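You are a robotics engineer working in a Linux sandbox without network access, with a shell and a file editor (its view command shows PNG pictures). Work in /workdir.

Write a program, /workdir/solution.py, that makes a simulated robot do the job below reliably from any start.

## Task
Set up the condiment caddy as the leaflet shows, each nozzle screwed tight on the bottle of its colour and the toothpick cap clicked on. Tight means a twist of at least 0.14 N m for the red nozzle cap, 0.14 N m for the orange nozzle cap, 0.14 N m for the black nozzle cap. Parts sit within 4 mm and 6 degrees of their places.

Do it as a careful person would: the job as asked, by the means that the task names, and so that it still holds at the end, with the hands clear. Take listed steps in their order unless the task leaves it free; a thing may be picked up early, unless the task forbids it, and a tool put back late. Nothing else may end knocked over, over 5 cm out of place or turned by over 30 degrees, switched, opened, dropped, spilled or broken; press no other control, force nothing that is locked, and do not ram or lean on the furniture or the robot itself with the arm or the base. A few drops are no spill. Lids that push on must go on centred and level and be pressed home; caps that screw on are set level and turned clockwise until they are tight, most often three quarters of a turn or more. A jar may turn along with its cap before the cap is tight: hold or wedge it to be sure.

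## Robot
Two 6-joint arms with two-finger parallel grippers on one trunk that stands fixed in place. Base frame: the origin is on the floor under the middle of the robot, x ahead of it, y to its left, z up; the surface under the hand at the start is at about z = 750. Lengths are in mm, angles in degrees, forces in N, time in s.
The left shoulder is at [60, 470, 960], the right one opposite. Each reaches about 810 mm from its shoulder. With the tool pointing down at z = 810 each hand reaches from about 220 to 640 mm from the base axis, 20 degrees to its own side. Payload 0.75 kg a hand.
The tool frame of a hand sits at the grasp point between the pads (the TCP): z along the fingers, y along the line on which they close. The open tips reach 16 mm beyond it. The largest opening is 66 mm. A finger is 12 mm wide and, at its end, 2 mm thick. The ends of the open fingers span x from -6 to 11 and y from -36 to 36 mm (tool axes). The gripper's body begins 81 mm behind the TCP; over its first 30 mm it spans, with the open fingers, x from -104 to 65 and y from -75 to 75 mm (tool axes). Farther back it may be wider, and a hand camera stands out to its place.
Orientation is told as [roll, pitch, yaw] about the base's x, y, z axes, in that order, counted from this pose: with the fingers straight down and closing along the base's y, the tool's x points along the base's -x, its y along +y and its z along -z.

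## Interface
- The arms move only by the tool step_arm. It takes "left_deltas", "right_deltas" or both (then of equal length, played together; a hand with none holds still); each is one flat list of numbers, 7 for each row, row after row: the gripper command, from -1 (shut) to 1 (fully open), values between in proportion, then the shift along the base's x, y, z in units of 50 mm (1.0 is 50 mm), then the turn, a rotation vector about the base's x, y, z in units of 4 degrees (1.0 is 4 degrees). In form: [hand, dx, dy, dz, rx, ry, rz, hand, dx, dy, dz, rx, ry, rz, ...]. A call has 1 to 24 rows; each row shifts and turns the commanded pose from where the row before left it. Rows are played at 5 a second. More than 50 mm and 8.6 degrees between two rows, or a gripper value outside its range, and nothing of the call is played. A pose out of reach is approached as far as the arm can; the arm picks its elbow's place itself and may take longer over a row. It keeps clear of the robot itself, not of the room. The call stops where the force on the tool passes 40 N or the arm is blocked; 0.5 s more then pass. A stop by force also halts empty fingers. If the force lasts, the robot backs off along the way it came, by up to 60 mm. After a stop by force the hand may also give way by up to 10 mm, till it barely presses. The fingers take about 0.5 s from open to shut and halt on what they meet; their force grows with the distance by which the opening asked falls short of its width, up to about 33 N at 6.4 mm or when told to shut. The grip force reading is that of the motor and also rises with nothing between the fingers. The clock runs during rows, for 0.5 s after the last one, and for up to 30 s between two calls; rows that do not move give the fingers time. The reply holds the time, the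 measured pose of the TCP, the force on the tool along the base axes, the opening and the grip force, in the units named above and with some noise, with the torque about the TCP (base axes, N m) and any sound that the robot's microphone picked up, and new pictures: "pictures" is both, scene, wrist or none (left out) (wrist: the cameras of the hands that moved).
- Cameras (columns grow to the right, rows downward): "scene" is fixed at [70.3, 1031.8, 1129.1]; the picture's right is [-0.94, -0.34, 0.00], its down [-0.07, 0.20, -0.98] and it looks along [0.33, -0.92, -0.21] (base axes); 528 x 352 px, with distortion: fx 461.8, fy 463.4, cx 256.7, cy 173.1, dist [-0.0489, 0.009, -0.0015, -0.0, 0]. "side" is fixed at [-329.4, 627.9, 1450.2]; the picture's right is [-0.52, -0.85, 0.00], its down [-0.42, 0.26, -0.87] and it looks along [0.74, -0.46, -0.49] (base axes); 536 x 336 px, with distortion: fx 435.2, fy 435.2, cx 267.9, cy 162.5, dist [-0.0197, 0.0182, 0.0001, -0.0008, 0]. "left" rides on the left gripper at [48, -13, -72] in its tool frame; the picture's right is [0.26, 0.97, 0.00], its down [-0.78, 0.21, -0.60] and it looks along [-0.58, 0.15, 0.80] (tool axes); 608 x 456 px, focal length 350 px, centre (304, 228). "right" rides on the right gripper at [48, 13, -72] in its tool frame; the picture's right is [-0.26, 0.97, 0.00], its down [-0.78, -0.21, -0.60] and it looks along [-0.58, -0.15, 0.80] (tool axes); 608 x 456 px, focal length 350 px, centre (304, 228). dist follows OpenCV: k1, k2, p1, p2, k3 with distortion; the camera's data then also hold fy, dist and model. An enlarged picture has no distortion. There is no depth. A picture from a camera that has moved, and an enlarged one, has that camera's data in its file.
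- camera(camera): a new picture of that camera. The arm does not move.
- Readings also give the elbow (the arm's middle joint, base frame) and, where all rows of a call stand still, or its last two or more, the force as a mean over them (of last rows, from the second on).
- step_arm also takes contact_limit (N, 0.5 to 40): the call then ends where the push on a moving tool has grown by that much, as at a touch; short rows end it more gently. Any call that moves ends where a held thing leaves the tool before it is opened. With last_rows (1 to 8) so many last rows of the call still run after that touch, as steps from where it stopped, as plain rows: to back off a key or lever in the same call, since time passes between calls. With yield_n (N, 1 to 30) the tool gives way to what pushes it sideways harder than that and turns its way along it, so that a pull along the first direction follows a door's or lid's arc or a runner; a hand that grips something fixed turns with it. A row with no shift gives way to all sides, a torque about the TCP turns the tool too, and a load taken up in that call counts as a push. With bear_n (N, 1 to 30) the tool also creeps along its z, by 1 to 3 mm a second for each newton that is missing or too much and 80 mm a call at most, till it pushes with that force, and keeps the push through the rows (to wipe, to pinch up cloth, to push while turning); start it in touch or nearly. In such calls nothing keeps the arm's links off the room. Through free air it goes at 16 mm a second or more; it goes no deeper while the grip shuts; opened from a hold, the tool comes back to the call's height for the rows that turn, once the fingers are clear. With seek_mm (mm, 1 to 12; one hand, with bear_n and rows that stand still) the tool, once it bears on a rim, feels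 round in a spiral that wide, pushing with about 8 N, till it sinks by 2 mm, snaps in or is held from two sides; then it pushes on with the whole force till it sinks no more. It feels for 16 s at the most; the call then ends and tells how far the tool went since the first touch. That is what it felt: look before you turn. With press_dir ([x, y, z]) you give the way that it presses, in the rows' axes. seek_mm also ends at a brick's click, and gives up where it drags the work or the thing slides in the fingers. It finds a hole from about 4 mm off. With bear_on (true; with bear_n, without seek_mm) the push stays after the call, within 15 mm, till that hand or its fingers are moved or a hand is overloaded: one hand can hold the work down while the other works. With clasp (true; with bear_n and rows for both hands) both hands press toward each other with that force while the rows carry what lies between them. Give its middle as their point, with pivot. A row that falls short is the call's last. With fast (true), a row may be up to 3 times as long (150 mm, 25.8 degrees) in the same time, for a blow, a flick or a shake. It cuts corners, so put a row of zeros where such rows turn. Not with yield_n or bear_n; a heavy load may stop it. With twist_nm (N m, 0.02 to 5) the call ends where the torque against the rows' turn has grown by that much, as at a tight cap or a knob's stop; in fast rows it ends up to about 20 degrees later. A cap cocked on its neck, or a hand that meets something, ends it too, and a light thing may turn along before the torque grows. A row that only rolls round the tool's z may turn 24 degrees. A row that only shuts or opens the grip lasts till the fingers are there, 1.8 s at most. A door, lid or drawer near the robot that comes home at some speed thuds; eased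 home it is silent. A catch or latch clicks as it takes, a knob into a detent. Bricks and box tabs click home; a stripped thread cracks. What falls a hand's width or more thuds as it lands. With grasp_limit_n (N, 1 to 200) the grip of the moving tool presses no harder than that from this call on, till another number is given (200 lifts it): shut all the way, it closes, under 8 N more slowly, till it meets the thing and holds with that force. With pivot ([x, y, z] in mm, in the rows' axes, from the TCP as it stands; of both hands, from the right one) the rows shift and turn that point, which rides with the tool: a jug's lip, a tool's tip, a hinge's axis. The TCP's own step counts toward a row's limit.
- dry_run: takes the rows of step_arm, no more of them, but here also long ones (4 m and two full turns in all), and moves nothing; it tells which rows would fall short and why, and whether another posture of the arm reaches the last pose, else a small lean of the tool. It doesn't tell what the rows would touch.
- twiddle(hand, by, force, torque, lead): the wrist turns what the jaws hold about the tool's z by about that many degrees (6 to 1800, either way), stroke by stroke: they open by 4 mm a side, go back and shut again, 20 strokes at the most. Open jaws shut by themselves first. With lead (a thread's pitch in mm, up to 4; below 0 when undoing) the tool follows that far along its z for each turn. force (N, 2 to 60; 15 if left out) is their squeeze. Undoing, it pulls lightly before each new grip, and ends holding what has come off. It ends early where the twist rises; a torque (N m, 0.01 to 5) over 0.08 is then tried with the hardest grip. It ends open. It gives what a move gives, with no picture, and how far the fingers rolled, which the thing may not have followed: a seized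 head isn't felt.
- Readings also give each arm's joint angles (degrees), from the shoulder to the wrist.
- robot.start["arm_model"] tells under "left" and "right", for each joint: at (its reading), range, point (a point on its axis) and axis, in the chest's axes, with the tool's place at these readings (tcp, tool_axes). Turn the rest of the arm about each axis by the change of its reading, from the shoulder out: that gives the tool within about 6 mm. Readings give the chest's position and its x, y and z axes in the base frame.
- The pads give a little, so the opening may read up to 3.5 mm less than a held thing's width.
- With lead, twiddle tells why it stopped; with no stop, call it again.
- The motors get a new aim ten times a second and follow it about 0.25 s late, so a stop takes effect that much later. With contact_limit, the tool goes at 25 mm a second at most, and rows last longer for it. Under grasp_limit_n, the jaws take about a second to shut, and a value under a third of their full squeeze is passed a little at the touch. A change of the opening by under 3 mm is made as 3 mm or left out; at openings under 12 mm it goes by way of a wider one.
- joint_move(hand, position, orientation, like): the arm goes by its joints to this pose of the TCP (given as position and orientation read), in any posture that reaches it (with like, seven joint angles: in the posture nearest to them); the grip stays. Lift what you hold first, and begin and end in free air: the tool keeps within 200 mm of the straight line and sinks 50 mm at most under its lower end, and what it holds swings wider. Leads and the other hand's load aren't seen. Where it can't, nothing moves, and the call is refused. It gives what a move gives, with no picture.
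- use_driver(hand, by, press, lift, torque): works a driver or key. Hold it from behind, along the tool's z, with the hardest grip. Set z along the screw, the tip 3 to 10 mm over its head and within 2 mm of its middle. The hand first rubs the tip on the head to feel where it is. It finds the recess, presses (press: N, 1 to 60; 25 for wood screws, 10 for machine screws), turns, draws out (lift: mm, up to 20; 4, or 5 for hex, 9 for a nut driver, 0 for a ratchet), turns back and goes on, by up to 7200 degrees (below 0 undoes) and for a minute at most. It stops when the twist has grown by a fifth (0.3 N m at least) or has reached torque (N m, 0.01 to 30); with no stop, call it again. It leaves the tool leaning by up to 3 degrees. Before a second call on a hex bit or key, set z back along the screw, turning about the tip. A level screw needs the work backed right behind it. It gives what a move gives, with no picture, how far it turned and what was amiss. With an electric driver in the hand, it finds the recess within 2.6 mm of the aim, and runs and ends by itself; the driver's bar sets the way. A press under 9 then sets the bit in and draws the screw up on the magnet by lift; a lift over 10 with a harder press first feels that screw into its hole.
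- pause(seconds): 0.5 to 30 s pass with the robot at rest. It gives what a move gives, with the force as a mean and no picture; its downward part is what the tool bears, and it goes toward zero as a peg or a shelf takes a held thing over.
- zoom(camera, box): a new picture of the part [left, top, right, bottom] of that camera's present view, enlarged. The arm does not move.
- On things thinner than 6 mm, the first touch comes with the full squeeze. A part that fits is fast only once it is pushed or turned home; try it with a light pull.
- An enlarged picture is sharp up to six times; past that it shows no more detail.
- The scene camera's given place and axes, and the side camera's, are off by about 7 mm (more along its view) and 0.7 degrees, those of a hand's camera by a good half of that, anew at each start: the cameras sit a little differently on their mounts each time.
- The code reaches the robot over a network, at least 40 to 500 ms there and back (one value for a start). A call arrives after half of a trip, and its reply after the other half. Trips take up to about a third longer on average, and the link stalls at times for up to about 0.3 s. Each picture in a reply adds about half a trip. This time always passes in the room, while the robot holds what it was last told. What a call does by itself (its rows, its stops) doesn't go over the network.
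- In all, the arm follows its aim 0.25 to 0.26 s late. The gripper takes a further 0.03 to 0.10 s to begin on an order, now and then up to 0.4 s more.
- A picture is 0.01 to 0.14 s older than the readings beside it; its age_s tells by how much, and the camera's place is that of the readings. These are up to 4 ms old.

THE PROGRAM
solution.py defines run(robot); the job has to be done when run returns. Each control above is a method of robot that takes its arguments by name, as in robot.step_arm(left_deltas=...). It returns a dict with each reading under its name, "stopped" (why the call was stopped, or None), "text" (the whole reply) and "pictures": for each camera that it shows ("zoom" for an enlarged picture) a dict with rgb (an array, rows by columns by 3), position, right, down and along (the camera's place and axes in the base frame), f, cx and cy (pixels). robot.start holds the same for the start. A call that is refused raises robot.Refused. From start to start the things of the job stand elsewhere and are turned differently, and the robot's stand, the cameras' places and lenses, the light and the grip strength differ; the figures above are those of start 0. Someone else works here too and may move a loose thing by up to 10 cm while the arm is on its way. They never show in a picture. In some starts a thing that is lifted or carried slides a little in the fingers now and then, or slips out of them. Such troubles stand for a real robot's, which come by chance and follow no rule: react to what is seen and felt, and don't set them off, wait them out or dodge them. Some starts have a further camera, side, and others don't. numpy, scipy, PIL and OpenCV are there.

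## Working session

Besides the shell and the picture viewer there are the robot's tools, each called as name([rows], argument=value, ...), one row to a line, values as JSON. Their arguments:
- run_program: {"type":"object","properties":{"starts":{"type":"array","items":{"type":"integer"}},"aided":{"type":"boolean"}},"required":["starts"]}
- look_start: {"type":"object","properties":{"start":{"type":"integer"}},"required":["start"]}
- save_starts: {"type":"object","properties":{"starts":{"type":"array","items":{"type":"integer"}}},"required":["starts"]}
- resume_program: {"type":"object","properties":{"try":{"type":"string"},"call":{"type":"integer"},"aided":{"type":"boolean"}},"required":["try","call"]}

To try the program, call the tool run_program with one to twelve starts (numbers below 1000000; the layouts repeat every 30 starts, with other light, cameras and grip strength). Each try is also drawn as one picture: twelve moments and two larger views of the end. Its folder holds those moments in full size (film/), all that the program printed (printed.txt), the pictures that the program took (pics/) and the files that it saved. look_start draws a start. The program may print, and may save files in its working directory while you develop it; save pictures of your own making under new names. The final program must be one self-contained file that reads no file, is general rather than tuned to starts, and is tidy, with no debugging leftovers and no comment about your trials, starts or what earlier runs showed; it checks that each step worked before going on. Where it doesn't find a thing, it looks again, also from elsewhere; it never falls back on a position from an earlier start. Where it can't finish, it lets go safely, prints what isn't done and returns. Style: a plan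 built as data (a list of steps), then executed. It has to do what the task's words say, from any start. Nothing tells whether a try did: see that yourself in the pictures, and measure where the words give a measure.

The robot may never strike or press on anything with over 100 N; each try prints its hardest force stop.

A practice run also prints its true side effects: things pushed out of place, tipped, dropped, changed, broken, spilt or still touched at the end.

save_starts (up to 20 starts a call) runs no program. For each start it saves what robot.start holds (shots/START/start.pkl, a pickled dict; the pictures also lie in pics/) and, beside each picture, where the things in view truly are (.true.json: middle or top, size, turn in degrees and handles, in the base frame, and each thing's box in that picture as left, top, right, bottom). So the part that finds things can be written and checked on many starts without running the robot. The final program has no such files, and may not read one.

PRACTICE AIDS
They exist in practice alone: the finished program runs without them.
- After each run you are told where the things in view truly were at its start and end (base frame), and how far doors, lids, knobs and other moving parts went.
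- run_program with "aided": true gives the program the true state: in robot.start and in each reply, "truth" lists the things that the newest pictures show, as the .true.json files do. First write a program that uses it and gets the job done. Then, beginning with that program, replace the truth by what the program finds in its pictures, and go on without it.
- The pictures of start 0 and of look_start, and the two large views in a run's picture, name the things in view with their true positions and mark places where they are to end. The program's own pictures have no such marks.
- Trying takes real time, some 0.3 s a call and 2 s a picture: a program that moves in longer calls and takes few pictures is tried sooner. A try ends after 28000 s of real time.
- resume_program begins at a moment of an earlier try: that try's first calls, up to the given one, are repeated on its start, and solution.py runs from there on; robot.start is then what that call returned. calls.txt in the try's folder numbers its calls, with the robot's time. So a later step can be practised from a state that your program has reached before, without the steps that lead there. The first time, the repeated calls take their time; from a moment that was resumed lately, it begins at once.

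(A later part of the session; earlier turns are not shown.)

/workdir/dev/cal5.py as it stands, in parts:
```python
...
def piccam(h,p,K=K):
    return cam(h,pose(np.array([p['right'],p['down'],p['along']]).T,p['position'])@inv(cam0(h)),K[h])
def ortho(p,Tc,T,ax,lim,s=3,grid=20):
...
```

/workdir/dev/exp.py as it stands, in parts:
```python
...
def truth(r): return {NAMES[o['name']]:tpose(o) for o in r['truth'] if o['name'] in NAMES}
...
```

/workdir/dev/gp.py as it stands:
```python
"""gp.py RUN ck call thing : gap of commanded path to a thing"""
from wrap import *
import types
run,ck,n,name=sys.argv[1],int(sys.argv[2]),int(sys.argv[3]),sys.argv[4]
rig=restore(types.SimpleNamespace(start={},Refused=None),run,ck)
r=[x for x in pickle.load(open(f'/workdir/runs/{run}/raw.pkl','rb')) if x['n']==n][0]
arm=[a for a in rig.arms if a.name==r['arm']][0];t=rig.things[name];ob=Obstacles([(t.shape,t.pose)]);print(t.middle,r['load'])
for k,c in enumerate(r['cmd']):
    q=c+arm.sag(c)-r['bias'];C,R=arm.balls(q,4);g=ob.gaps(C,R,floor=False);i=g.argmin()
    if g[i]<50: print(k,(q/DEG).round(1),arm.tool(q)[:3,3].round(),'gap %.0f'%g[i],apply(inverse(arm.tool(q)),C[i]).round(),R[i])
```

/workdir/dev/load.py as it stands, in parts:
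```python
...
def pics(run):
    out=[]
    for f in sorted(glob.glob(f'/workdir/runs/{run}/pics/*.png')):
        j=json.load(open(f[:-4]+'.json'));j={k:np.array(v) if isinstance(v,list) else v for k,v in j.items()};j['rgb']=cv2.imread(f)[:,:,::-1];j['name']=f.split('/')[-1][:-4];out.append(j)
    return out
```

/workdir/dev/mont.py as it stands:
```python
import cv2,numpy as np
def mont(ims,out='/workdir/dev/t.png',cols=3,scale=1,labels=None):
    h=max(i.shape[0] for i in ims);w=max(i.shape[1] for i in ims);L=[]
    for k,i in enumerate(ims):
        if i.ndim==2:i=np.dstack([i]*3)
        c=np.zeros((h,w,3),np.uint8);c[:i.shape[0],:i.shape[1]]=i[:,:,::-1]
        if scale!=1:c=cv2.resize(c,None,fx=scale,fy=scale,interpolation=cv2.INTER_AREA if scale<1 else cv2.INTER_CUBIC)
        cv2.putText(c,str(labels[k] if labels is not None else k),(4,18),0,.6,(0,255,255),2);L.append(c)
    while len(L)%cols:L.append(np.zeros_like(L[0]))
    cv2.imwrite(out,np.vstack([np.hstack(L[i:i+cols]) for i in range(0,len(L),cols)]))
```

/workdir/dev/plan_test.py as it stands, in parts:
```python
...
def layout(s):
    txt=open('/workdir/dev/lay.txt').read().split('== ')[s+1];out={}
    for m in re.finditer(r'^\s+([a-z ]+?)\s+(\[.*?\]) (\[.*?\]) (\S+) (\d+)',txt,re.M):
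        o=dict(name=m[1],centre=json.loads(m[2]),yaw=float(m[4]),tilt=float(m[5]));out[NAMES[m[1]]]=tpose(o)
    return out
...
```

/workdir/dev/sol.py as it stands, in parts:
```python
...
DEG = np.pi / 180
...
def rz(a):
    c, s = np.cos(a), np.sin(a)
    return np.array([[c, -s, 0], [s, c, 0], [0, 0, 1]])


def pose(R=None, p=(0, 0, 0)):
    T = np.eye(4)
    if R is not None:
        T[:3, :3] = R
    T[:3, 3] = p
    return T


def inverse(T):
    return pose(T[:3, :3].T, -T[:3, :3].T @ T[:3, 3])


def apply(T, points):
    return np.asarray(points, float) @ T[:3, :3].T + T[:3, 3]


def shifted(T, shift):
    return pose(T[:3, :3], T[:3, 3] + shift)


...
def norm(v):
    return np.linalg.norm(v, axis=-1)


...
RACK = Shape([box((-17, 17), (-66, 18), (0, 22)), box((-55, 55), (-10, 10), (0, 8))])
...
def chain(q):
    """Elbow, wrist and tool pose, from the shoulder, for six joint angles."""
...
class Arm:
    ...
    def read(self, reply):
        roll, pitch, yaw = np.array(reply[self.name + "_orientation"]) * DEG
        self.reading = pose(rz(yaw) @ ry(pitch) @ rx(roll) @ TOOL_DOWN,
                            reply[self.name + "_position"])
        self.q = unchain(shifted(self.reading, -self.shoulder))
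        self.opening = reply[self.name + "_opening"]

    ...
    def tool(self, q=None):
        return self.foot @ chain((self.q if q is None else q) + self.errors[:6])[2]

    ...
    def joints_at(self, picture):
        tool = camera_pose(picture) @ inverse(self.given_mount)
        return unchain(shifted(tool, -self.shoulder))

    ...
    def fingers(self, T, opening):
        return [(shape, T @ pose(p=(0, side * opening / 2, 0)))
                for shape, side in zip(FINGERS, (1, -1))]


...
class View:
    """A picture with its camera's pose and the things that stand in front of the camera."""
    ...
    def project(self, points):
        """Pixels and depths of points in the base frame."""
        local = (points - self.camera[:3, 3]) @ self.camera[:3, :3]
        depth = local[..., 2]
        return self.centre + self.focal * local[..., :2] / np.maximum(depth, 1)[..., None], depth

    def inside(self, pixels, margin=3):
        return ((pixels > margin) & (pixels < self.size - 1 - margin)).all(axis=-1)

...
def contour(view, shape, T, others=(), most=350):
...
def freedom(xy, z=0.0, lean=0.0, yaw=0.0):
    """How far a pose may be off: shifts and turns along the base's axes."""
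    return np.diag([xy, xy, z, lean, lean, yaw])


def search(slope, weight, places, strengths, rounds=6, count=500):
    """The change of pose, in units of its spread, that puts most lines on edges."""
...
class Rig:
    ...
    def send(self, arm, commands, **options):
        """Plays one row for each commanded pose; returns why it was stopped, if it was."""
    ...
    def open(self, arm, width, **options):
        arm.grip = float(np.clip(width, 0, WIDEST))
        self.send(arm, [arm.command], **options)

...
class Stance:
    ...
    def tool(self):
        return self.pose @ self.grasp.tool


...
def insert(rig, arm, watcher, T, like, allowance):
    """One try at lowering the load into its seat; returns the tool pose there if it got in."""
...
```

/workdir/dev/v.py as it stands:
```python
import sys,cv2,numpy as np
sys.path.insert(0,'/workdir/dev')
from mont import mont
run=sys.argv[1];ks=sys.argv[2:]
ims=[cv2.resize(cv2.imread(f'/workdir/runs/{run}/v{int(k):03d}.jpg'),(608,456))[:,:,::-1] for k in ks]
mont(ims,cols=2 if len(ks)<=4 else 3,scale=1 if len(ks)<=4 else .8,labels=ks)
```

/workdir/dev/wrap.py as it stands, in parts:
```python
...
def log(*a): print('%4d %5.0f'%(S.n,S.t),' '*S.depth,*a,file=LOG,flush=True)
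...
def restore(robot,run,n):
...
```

View /workdir/dev/t.png

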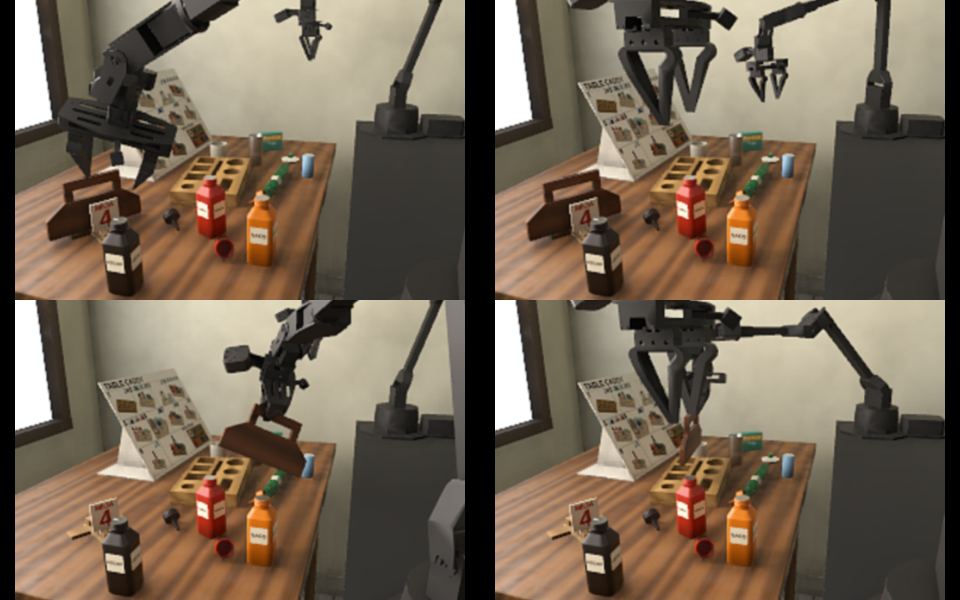

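```bash
cd /workdir/dev && python3 - <<'E'
import pickle
print([(x['n'],x['arm'],len(x['cmd'])) for x in pickle.load(open('/workdir/runs/029_start3/raw.pkl','rb')) if 90<x['n']<123])
E
for n in 111 112 114 116 118; do echo call $n; python3 gp.py 029_start3 62 $n 'black bottle' | tail -n +2| head -30; done; rm -f log.txt; head -3 ../runs/029_start3/log.txt; sed -n 112p ../runs/029_start3/calls.txt
```

```text
[(94, 'right', 49), (95, 'right', 6), (96, 'left', 19), (99, 'right', 3), (100, 'right', 2), (101, 'right', 6), (102, 'right', 3), (103, 'right', 4), (106, 'right', 2), (107, 'right', 1), (108, 'right', 7), (111, 'right', 11), (112, 'left', 22), (114, 'left', 9), (116, 'left', 5), (117, 'left', 1), (118, 'left', 7), (121, 'left', 43)]
call 111
call 112
call 114
call 116
call 118
  34    79   CALIBRATED 16 14s cpu [-1.3 -4.9  0. ] [array([ 0.7, -0.1, -0.8, -0.3,  3.7,  2.9]), array([ 1.6, -0.3, -0.5, -3.6, -1.2,  6.1])]
  62   128  LOOKED [ 240. -588.] [] 94s cpu
  62   128  CHECKPOINT survey
112 247.9 s step_arm
```

```bash
cd /workdir && grep -B3 -m2 "MOVED" runs/026_start3/log.txt | cut -c1-170; grep -h "MOVED" runs/026_start8/log.txt runs/026_start29/log.txt runs/025_start*/log.txt runs/019_start*/log.txt| cut -c1-130 | head -12; sed -n 120p runs/029_start3/calls.txt; ls runs/029_start3 | grep -v "^v" | head -20; python3 dev/v.py 029_start3 46 47
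```

```text
 119   233  CHECKPOINT 
 119   233  PLAN lid 0.4 R tilt 0 z20 x0 op 36 at [ 368. -345.  750.] seat R tilt 0 z20 x0 op 30 at [ 496. -197.  804.] 0s
 121   237  v049 lid 0.82/77 d [-0.   0.1  0.9] [-0. -0. -0.] err [-1.2  0.5  1. ]
 122   240    MOVED lid [364.0, -348.0, 763.0] 0 -> [402.0, -285.0, 763.0] 0
  64   172    MOVED pot [455.0, -349.0, 776.0] 0 -> [384.0, -399.0, 776.0] 0
 129   283    MOVED lid [494.0, -551.0, 763.0] 0 -> [526.0, -627.0, 763.0] 0
 488   765    MOVED black nozzle [530.0, -90.0, 888.0] 0 -> [527.0, -93.0, 891.0] 2
 491   768    MOVED black nozzle [527.0, -92.0, 889.0] 2 -> [532.0, -91.0, 888.0] 0
 786  1247    MOVED red nozzle [399.0, -92.0, 888.0] 0 -> [400.0, -94.0, 929.0] 0
 494   842     MOVED orange bottle [455.0, -136.0, 820.0] 7 -> [458.0, -131.0, 818.0] 0
 385   727    MOVED orange nozzle [477.0, 21.0, 889.0] 1 -> [480.0, 17.0, 891.0] 2
 386   728     MOVED orange bottle [478.0, 18.0, 821.0] 2 -> [480.0, 17.0, 827.0] 4
 386   728     MOVED orange nozzle [480.0, 17.0, 891.0] 2 -> [484.0, 14.0, 897.0] 4
 387   729    MOVED orange bottle [480.0, 17.0, 827.0] 4 -> [476.0, 20.0, 818.0] 0
 387   729    MOVED orange nozzle [484.0, 14.0, 897.0] 4 -> [476.0, 20.0, 888.0] 0
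 488   938     MOVED black bottle [444.0, -44.0, 820.0] 7 -> [449.0, -42.0, 818.0] 1
120 262.1 s step_arm
calls.txt
ck_110.pkl
ck_156.pkl
ck_62.pkl
film
film.png
log.txt
pics
printed.txt
raw.pkl
solution.py
```

View /workdir/dev/t.png

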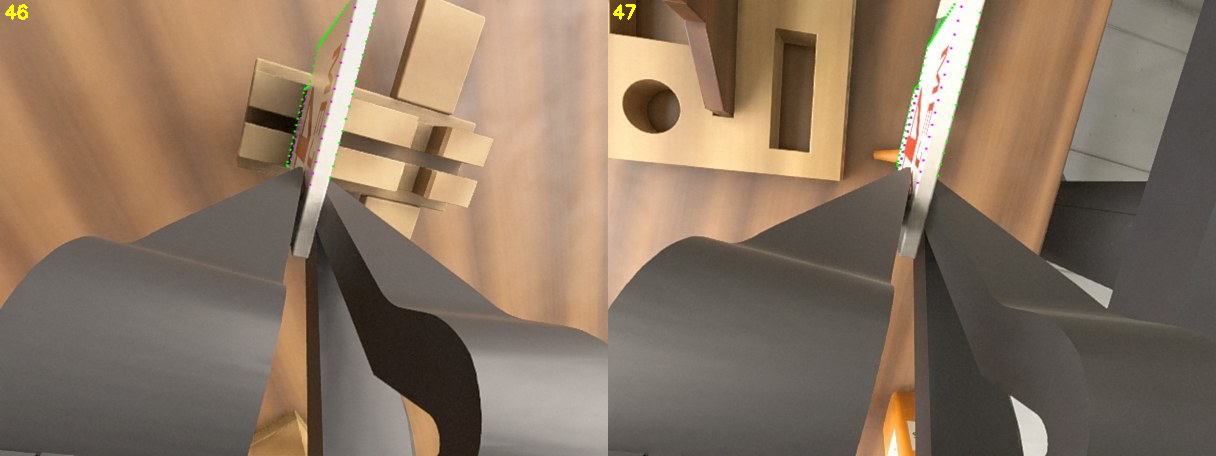

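```bash
cd /workdir && cat > solution.py <<'E'
import sys;sys.path.insert(0,'/workdir/dev')
from wrap import *
def run(robot):
    rig=restore(robot,'029_start3',62);arm=rig.arms[0]
    raw=pickle.load(open('/workdir/runs/029_start3/raw.pkl','rb'))
    P=lambda c:shifted(chain(c)[2],arm.shoulder)
    arm.command=P([x for x in raw if x['n']==118][0]['cmd'][-1]);arm.grip=0
    cmds=[P(c) for c in [x for x in raw if x['n']==121][0]['cmd']]
    for k in range(0,24,3):
        rig.send(arm,cmds[k:k+3])
        print(k,arm.tool()[:3,3].round(),(arm.q/DEG).round(),S.truth['black bottle']['centre'],S.truth['black bottle']['tilt'],S.truth['card']['centre'])
E
```

```text
(no output)
```

resume_program(try="029_start3", call=119, aided=true)

```text
start 3: the program ran to its end; ended at 265 s after 8 calls; force stops 0; side effects: cd number is still touched; picture: runs/030_start3/film.png
truly, at the start (base frame, mm): condiment caddy middle [525.0, -104.0, 767.0], turned 98.0 degrees; handle board middle [677.0, 192.0, 813.0], turned -122.0 degrees; table number middle [635.0, 219.0, 793.0], turned -122.0 degrees; chilli sauce bottle middle [441.0, 143.0, 810.0], turned 65.0 degrees; tomato sauce bottle middle [321.0, 210.0, 810.0], turned -90.0 degrees; soy sauce bottle middle [509.0, 351.0, 810.0], turned 92.0 degrees; relish pot middle [588.0, -314.0, 776.0], turned 32.0 degrees; pot lid middle [364.0, -348.0, 763.0], turned -167.0 degrees; chopstick cup middle [463.0, -298.0, 795.0], turned 133.0 degrees; chopstick bundle middle [368.0, -153.0, 763.0], turned 178.0 degrees; toothpick jar middle [296.0, -231.0, 781.0], turned -31.0 degrees; tissue box middle [451.0, -456.0, 781.0], turned -150.0 degrees; red nozzle cap middle [396.0, 209.0, 762.0], turned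 -55.0 degrees; orange nozzle cap middle [387.0, -12.0, 762.0], turned 9.0 degrees; black nozzle cap middle [526.0, 140.0, 762.0], turned 139.0 degrees; toothpick jar cap middle [482.0, -372.0, 757.0], turned 152.0 degrees
truly, at the end (base frame, mm): condiment caddy middle [525.0, -104.0, 767.0], turned 98.0 degrees; handle board middle [525.0, -105.0, 813.0], turned -82.0 degrees; table number middle [384.0, 168.0, 908.0], turned -7.0 degrees; chilli sauce bottle middle [441.0, 143.0, 810.0], turned 65.0 degrees; tomato sauce bottle middle [321.0, 210.0, 810.0], turned -90.0 degrees; soy sauce bottle middle [428.0, 350.0, 773.0], turned 92.0 degrees; relish pot middle [588.0, -314.0, 776.0], turned 32.0 degrees; pot lid middle [364.0, -348.0, 763.0], turned -167.0 degrees; chopstick cup middle [463.0, -298.0, 795.0], turned 133.0 degrees; chopstick bundle middle [368.0, -153.0, 763.0], turned 178.0 degrees; toothpick jar middle [296.0, -231.0, 781.0], turned -31.0 degrees; tissue box middle [451.0, -456.0, 781.0], turned -150.0 degrees; red nozzle cap middle [396.0, 209.0, 762.0], turned -55.0 degrees; orange nozzle cap middle [387.0, -12.0, 762.0], turned 9.0 degrees; black nozzle cap middle [526.0, 140.0, 762.0], turned 139.0 degrees; toothpick jar cap middle [482.0, -372.0, 757.0], turned 152.0 degrees
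0 [611. 217. 860.] [-32.  55.  42.  21.  73.  81.] [509.0, 351.0, 810.0] 0 [631.0, 228.0, 832.0]
3 [602. 232. 873.] [-32.  50.  49.  22.  72.  78.] [509.0, 351.0, 810.0] 0 [621.0, 244.0, 845.0]
6 [581. 257. 893.] [-31.  42.  60.  22.  70.  74.] [509.0, 351.0, 810.0] 0 [599.0, 270.0, 865.0]
9 [540. 273. 906.] [-31.  36.  69.  21.  73.  60.] [509.0, 351.0, 810.0] 0 [553.0, 289.0, 877.0]
12 [498. 261. 912.] [-32.  34.  70.  15.  81.  38.] [506.0, 351.0, 811.0] 3 [501.0, 277.0, 882.0]
15 [458. 238. 918.] [-34.  32.  71.   7.  87.  15.] [428.0, 350.0, 773.0] 90 [452.0, 250.0, 888.0]
18 [426. 207. 928.] [-35.  31.  71.  -2.  89.  -7.] [428.0, 350.0, 773.0] 90 [412.0, 213.0, 898.0]
21 [402. 171. 937.] [-37.  30.  72. -11.  88. -31.] [428.0, 350.0, 773.0] 90 [384.0, 168.0, 908.0]
```

```bash
cd /workdir/dev && python3 - <<'E'
import cv2,numpy as np,glob,re
ims=[]
for d in sorted(glob.glob('/workdir/runs/02[56]_start*'))+['/workdir/runs/029_start3']:
    L=open(d+'/log.txt').read().split('\n')
    k=next((i for i,l in enumerate(L) if ' shut card' in l),None)
    if k is None: continue
    m=next(re.search(r' v(\d+)',l) for l in L[k:] if re.search(r' v(\d+)',l))
    im=cv2.resize(cv2.imread(d+'/v%s.jpg'%m[1])[:300,100:500],(320,240));cv2.putText(im,d.split('/')[-1],(4,16),0,.55,(0,255,255),2);ims.append(im)
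while len(ims)%4: ims.append(ims[0]*0)
cv2.imwrite('t.png',np.vstack([np.hstack(ims[k:k+4]) for k in range(0,len(ims),4)]))
E
```

```text
(no output)
```

View /workdir/dev/t.png

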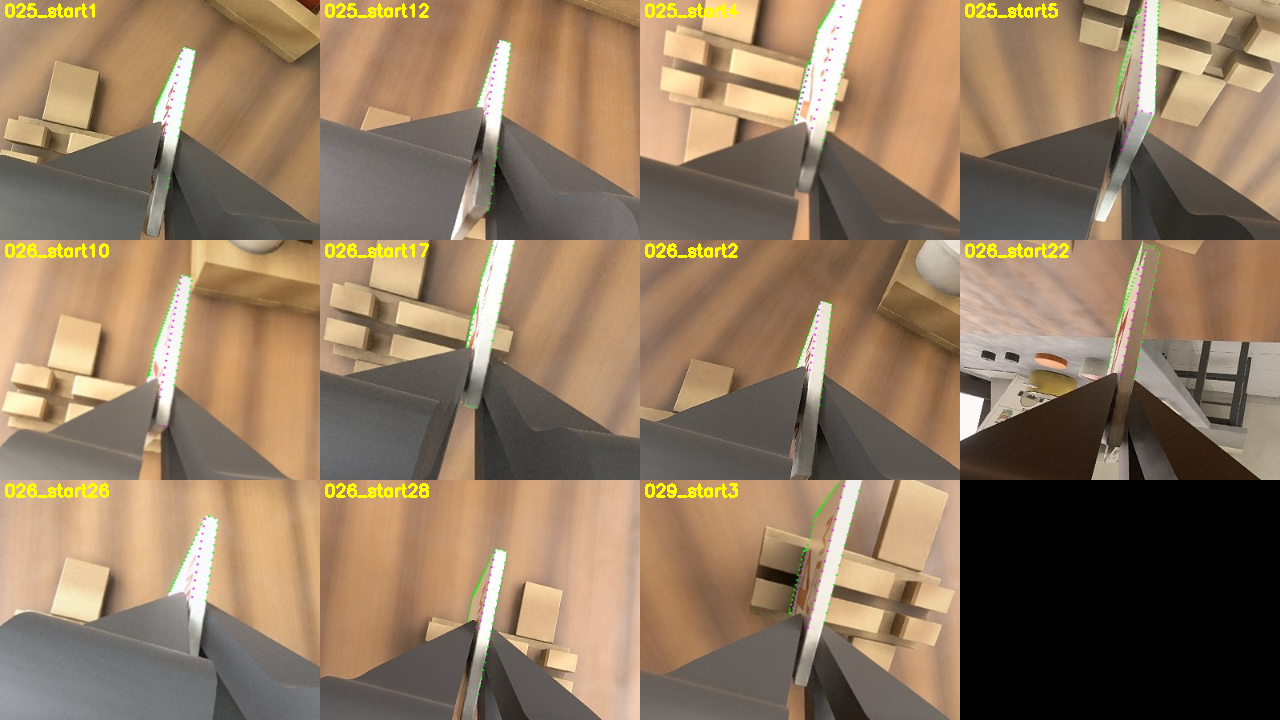

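```bash
cd /workdir/dev && cat cal5.py load.py | cut -c1-220; cat shp.py | cut -c1-200 | head -30
```

```text
import pickle,sys,os;from kin import *
from errm import cam0
from scipy.optimize import least_squares
def tcp(h,T,k):
    q=ik(h,T);return pose(None,SH[h])@pose(rv(k[15:18]*D),k[12:15])@pose(None,-SH[h])@fk(h,q+k[:6]*D)
def cam(h,T,k): return tcp(h,T,k)@cam0(h)@pose(rv(k[9:12]*D),k[6:9])
def solve(run):
    L=pickle.load(open(f'/workdir/dev/cal_{run}.pkl','rb'))
    def res(x):
        o=[]
        for e in L:
            h=e['cam'];To=e['To']@pose(rz(x[2]*D),[x[0],x[1],0]);E=inv(e['Tco'])@inv(cam(h,read_pose(e['r'],h),x[3:21] if h=='left' else x[21:]))@To
            o.append(np.r_[E[:3,3],logr(E[:3,:3])*100]/[.3,.3,.3,.1,.1,.1])
        pr=np.r_[[3]*6,[3]*3,[.4]*3,[3]*3,[1]*3]
        return np.r_[np.ravel(o),x[:3]/.3,x[3:21]/pr,x[21:]/pr]
    x=least_squares(res,np.zeros(39)).x;return {'left':x[3:21],'right':x[21:]}
if not os.path.exists('/workdir/dev/k.pkl'): pickle.dump({5:solve('006_start5'),27:solve('006_start27')},open('/workdir/dev/k.pkl','wb'))
KK=pickle.load(open('/workdir/dev/k.pkl','rb'));K=KK[5]
def piccam(h,p,K=K):
    return cam(h,pose(np.array([p['right'],p['down'],p['along']]).T,p['position'])@inv(cam0(h)),K[h])
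def ortho(p,Tc,T,ax,lim,s=3,grid=20):
    u=np.arange(lim[0],lim[1],1/s);v=np.arange(lim[3],lim[2],-1/s);U,V=np.meshgrid(u,v);P=np.zeros(U.shape+(3,));P[...,ax[0]]=U;P[...,ax[1]]=V
    M=inv(Tc)@T;X=P@M[:3,:3].T+M[:3,3];Q=X[...,:2]/X[...,2:]*p['f']+[p['cx']-.5,p['cy']-.5]
    o=cv2.remap(np.ascontiguousarray(p['rgb']),Q[...,0].astype('f4'),Q[...,1].astype('f4'),cv2.INTER_CUBIC);o=(255*(o/255)**.7).astype('u1');b=o.copy()
    for g in range(-1000,1001,grid):
        x=int(round((g-lim[0])*s));y=int(round((lim[3]-g)*s))
        cv2.line(o,(x,0),(x,9999),(0,255,255),1);cv2.line(o,(0,y),(9999,y),(0,255,255),1)
    o=cv2.addWeighted(o,.3,b,.7,0)
    for g in range(-1000,1001,grid):
        x=int(round((g-lim[0])*s));y=int(round((lim[3]-g)*s))
        cv2.putText(o,str(g),(x+1,o.shape[0]-3),0,.35,(255,0,255),1);cv2.putText(o,str(g),(1,y-2),0,.35,(255,0,255),1)
    return o
import glob,json,cv2,numpy as np
def pics(run):
    out=[]
    for f in sorted(glob.glob(f'/workdir/runs/{run}/pics/*.png')):
        j=json.load(open(f[:-4]+'.json'));j={k:np.array(v) if isinstance(v,list) else v for k,v in j.items()};j['rgb']=cv2.imread(f)[:,:,::-1];j['name']=f.split('/')[-1][:-4];out.append(j)
    return out
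import json,sys
import cal5,load,mont
from sol import *
np.set_printoptions(suppress=True,linewidth=200,precision=2)
P=load.pics('007_start5')[4:]
V=[View(p,cal5.piccam('left' if i<24 else 'right',p)) for i,p in enumerate(P)]
TR={o['name']:o for o in json.load(open('/workdir/shots/5/pics/000_side.true.json'))} if 0 else None
def draw(v,shape,T,im=None,others=(),col=(0,255,0)):
    if im is None: im=(255*(v.rgb/255)**.7).astype('u1').copy()
    c=contour(v,shape,T,others,most=3000)
    for (x,y),o in zip(c.pixels,c.outer): cv2.circle(im,(int(x*16),int(y*16)),14,col if o else (255,0,255),-1,cv2.LINE_AA,4)
    return im
def tune(views,make,x,T,spread,free=None,its=5,reach=10,pr=True):
    """fits shape parameters x (dict) and pose; make(x)->Shape"""
    names=list(free or x);B=spread[:,norm(spread.T)>0]
    for it in range(its):
        S=make(**x);Sd=[make(**{**x,n:x[n]+.002}) for n in names];rows=[];pl=[];st=[];w=[];no=[]
        from scipy.spatial import cKDTree
        trees=[cKDTree(np.c_[s.points,s.left+s.right]) for s in Sd];t0=cKDTree(S.points)
        for v in views:
            c=contour(v,S,T,most=600)
            if len(c.weight)<5: continue
            i0=t0.query(c.points)[1];key=np.c_[c.points,(S.left+S.right)[i0]]
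            dP=[(s.points[t.query(key)[1]]-c.points)/.002 for s,t in zip(Sd,trees)]
            dP=[np.where(norm(d)[:,None]<3,d,0)@T[:3,:3].T for d in dP]
            rows.append(np.c_[c.slope@B,np.array([(d*c.slope[:,:3]).sum(1) for d in dP]).T*1.5]);a,b=edges_across(v,c,reach);pl.append(a);st.append(b);w.append(c.weight*np.where(c.outer,1,.6));no.appe
        J=np.vstack(rows);pl=np.vstack(pl);st=np.vstack(st);w=np.concatenate(w);no=np.concatenate(no);z=np.zeros(J.shape[1])
        for wd in np.array([3,2,1.5,1,1])*(2 if it<2 else 1):
            m=(pl-(J@z)[:,None])/no[:,None];q=st*np.exp(-.5*(m/1.3/wd)**2);k=q.argmax(1)[:,None];q,m=(np.take_along_axis(a,k,1)[:,0] for a in(q,m));t=w*q/no**2
            H=J.T@(J*t[:,None])+np.eye(len(z));z+=np.linalg.solve(H,J.T@(t*m*no)-z)
```

```bash
cd /workdir/dev && cat > rk.py <<'E'
import cal5,load
from plan_test import *
P=load.pics('007_start5')[4:];H=layout(5)['handle'];print(layout(5)['card'][:3,3],apply(inverse(H),layout(5)['card'][:3,3]))
if apply(inverse(H),layout(5)['card'][:3,3])[1]>0: H=H@pose(rz(np.pi))
R=H@pose(rz(90*DEG),(0,0,-8));ims=[];V=[]
for i,p in enumerate(P):
    Tc=cal5.piccam('left' if i<24 else 'right',p);v=View(p,Tc);px,d=v.project(apply(R,[[-24,0,15]]))
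    if v.inside(px,40)[0] and 0<d[0]<330: V.append((d[0],i,v))
for d,i,v in sorted(V,key=lambda x:x[0])[:6]:
    im=(255*(v.rgb/255)**.75).astype('u1').copy();c=v.project(apply(R,[[-24,0,15]]))[0][0];s=0.75*d/v.focal*4;k=400/(140*v.focal/d)
    M=np.array([[k,0,200-k*c[0]],[0,k,200-k*c[1]]]);im=cv2.warpAffine(im,M,(400,400),flags=cv2.INTER_CUBIC)
    cn=contour(v,RACK,R if RACK.low[0]<-60 else R@pose(rz(-90*DEG)),[(HANDLE,H),(CARD,H@pose(p=(0,-50,0)))],most=600)
    for x,y in cn.pixels@M[:,:2].T+M[:,2]: cv2.circle(im,(int(x*16),int(y*16)),12,(0,255,0),-1,cv2.LINE_AA,4)
    ims.append(im);print(i,d,apply(inverse(R),v.camera[:3,3]).round(),fit([v],RACK,R if RACK.low[0]<-60 else R@pose(rz(-90*DEG)),freedom(2,.5,0,2*DEG),[(HANDLE,H),(CARD,H@pose(p=(0,-50,0)))]).support)
while len(ims)%3: ims.append(ims[0]*0)
cv2.imwrite('t.png',np.vstack([np.hstack(ims[k:k+3]) for k in range(0,len(ims),3)])[:,:,::-1])
E
python3 rk.py
```

```text
Traceback (most recent call last):
  File "/workdir/dev/rk.py", line 1, in <module>
    import cal5,load
  File "/workdir/dev/cal5.py", line 18, in <module>
    KK=pickle.load(open('/workdir/dev/k.pkl','rb'));K=KK[5]
                                                      ~~^^^
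KeyError: 5
```

View /workdir/dev/t.png

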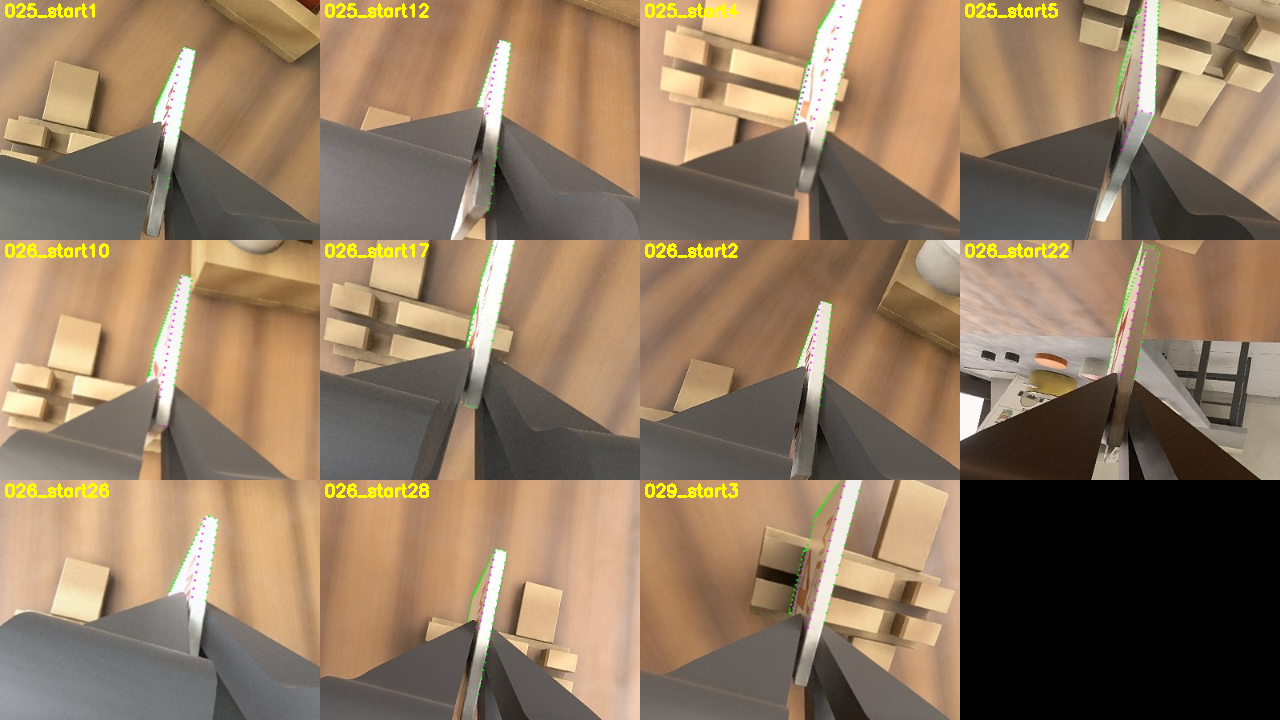

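```bash
cd /workdir/dev && sed -i 's#dev/k.pkl#dev/k5.pkl#g' cal5.py && ls cal_0* && OMP_NUM_THREADS=1 python3 rk.py
```

```text
cal_006_start27.pkl
cal_006_start5.pkl
[557. 256. 758.] [  0.51 -49.82   0.  ]
19 222.8755641424561 [-59.  28. 248.] 0.3906630767304506
16 231.28682202604116 [-16.  19. 249.] 0.5096789137108046
```

View /workdir/dev/t.png

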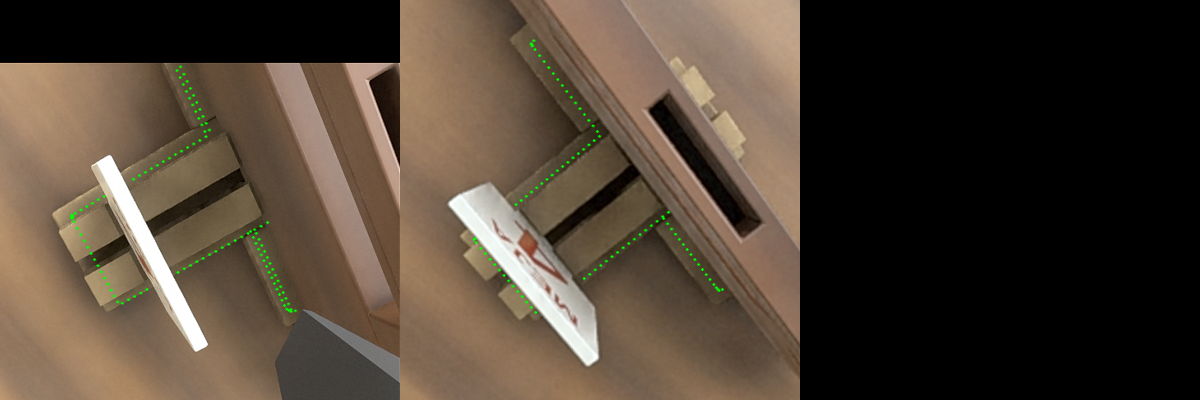

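```bash
cd /workdir/dev && cat > pv.py <<'E'
"""views of a run's saved pictures with calibrated camera poses"""
import os;os.chdir('/tmp')
from wrap import *
import load,types,glob,json
def rig_of(run,n=None):
    cks=sorted(int(f.split('_')[-1][:-4]) for f in glob.glob(f'/workdir/runs/{run}/ck_*'))
    return restore(types.SimpleNamespace(start={},Refused=None),run,cks[0] if n is None else max(c for c in cks if c<=n))
def views_of(run,rig,lo=0,hi=9999):
    out=[]
    for f in sorted(glob.glob(f'/workdir/runs/{run}/pics/*.png'))[4:][lo:hi]:
        p=json.load(open(f[:-4]+'.json'));name=f[:-4].split('_')[-1]
        if name not in('left','right'): continue
        p['rgb']=cv2.imread(f)[:,:,::-1].copy();arm=rig.arms[name=='right'];tool=arm.tool(arm.joints_at(p))
        v=View(p,tool@arm.mount,arm.fingers(tool,40),arm.gain);v.name=f.split('/')[-1];v.p=p;out.append(v)
    return out
E
cat > rk.py <<'E'
from pv import *
import cal5
rows=[]
for run in('025_start4','026_start17','026_start10','025_start5'):
    rig=rig_of(run);R=rig.room[RACK]@pose(rz(90*DEG));L=open(f'/workdir/runs/{run}/log.txt').read().split('\n')
    k=next(i for i,l in enumerate(L) if ' shut card' in l);n=int(L[k].split()[0])
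    V=views_of(run,rig,-22);best=[]
    for v in V:
        px,d=v.project(apply(R,[[-24,0,15]]))
        if v.inside(px,40)[0] and 0<d[0]<420: best.append((d[0],v))
    print(run,[(round(d),v.name) for d,v in best])
    for d,v in best[:1] if run!='x' else ():
        v=min(best,key=lambda b:b[0] if int(b[1].name[:3])>0 else 999)[1]
        print(apply(inverse(R),v.camera[:3,3]).round())
    last=[v for d,v in best if d<260][-1]
    rows.append(np.hstack([cal5.ortho(last.p,last.camera,R@pose(p=(0,0,z)),(0,1),(-85,40,-70,70),s=2.4,grid=10) for z in(22,8)]))
cv2.imwrite('/workdir/dev/t.png',np.vstack([np.hstack(rows[:2]),np.hstack(rows[2:])])[:,:,::-1])
E
OMP_NUM_THREADS=1 python3 rk.py
```

```text
025_start4 [(418, '755_right.png')]
[-136. -384.  194.]Traceback (most recent call last):
  File "/workdir/dev/rk.py", line 15, in <module>
    last=[v for d,v in best if d<260][-1]
         ~~~~~~~~~~~~~~~~~~~~~~~~~~~~^^^^
IndexError: list index out of range
```

View /workdir/dev/t.png

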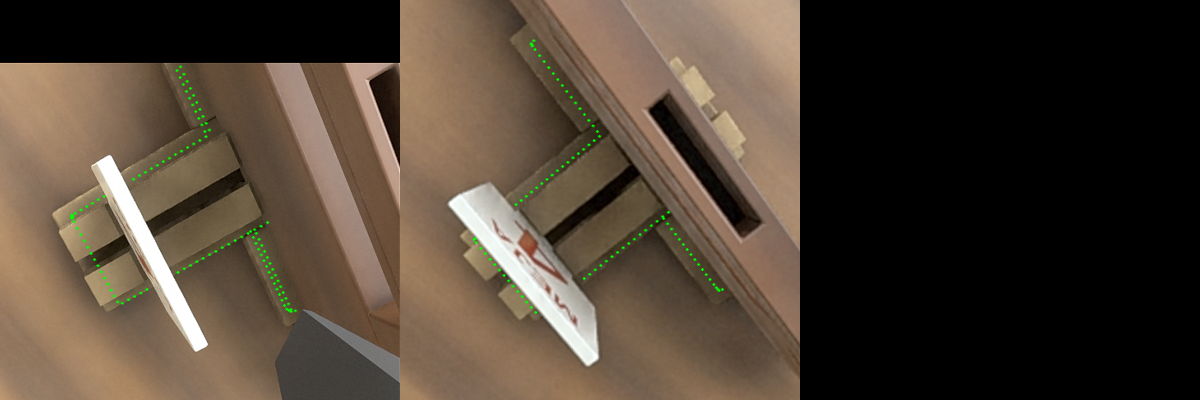

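```bash
cd /workdir/dev && sed -i "s/glob.glob(f'\/workdir\/runs\/{run}\/pics\/\*.png'))\[4:\]\[lo:hi\]:/glob.glob(f'\/workdir\/runs\/{run}\/pics\/*.png')):\n        if not max(lo,1)<=int(f.split('\/')[-1].split('_')[0])<=hi: continue/" pv.py && cat > rk.py <<'E'
from pv import *
import cal5
rows=[]
for run in('025_start4','026_start17','026_start10','025_start5'):
    rig=rig_of(run);R=rig.room[RACK]@pose(rz(90*DEG));L=open(f'/workdir/runs/{run}/log.txt').read().split('\n')
    k=next(i for i,l in enumerate(L) if ' shut card' in l);n=int(L[k].split()[0])
    V=views_of(run,rig,n,n+3);v=V[0];print(run,v.name,apply(inverse(R),v.camera[:3,3]).round())
    rows.append(np.hstack([cal5.ortho(v.p,v.camera,R@pose(p=(0,0,z)),(0,1),(-85,40,-70,70),s=2.6,grid=10) for z in(22,8)]))
cv2.imwrite('/workdir/dev/t.png',np.vstack([np.hstack(rows[:2]),np.hstack(rows[2:])])[:,:,::-1])
E
OMP_NUM_THREADS=1 python3 rk.py
```

```text
025_start4 667_left.png [-11.  74. 182.]
026_start17 584_left.png [  7.  20. 285.]
026_start10 613_right.png [-248. -245.  368.]Traceback (most recent call last):
  File "/workdir/dev/rk.py", line 7, in <module>
    V=views_of(run,rig,n,n+3);v=V[0];print(run,v.name,apply(inverse(R),v.camera[:3,3]).round())
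                                ~^^^
IndexError: list index out of range
```

View /workdir/dev/t.png

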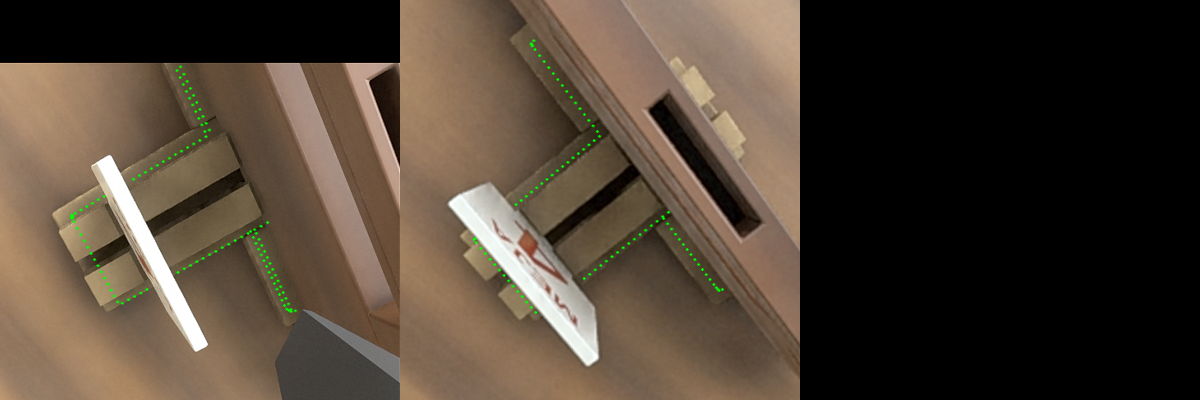

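```bash
cd /workdir/dev && ls ../runs/025_start5/pics/*.png | wc -l; ls ../runs/025_start5/pics/*.png | tail -3; cat > rk.py <<'E'
from pv import *
import cal5
rows=[]
for run in('025_start4','026_start17','026_start10','025_start5'):
    rig=rig_of(run);R=rig.room[RACK]@pose(rz(90*DEG))
    V=[v for v in views_of(run,rig,520,2000) if norm(v.camera[:3,3]-R[:3,3])<215];v=V[-1];print(run,[v.name for v in V],apply(inverse(R),v.camera[:3,3]).round())
    rows.append(np.hstack([cal5.ortho(v.p,v.camera,R@pose(p=(0,0,z)),(0,1),(-85,40,-70,70),s=2.6,grid=10) for z in(22,8)]))
cv2.imwrite('/workdir/dev/t.png',np.vstack([np.hstack(rows[:2]),np.hstack(rows[2:])])[:,:,::-1])
E
OMP_NUM_THREADS=1 python3 rk.py
```

```text
170
../runs/025_start5/pics/799_right.png
../runs/025_start5/pics/802_right.png
../runs/025_start5/pics/805_right.png
025_start4 ['660_left.png', '667_left.png', '716_left.png', '724_left.png'] [-36.   4. 187.]
026_start17 ['632_left.png', '636_left.png'] [-44.  23. 187.]
026_start10 ['654_left.png', '664_left.png'] [-25.  46. 189.]
025_start5 ['549_left.png', '559_left.png', '714_left.png', '723_left.png'] [-58.  66. 153.]
```

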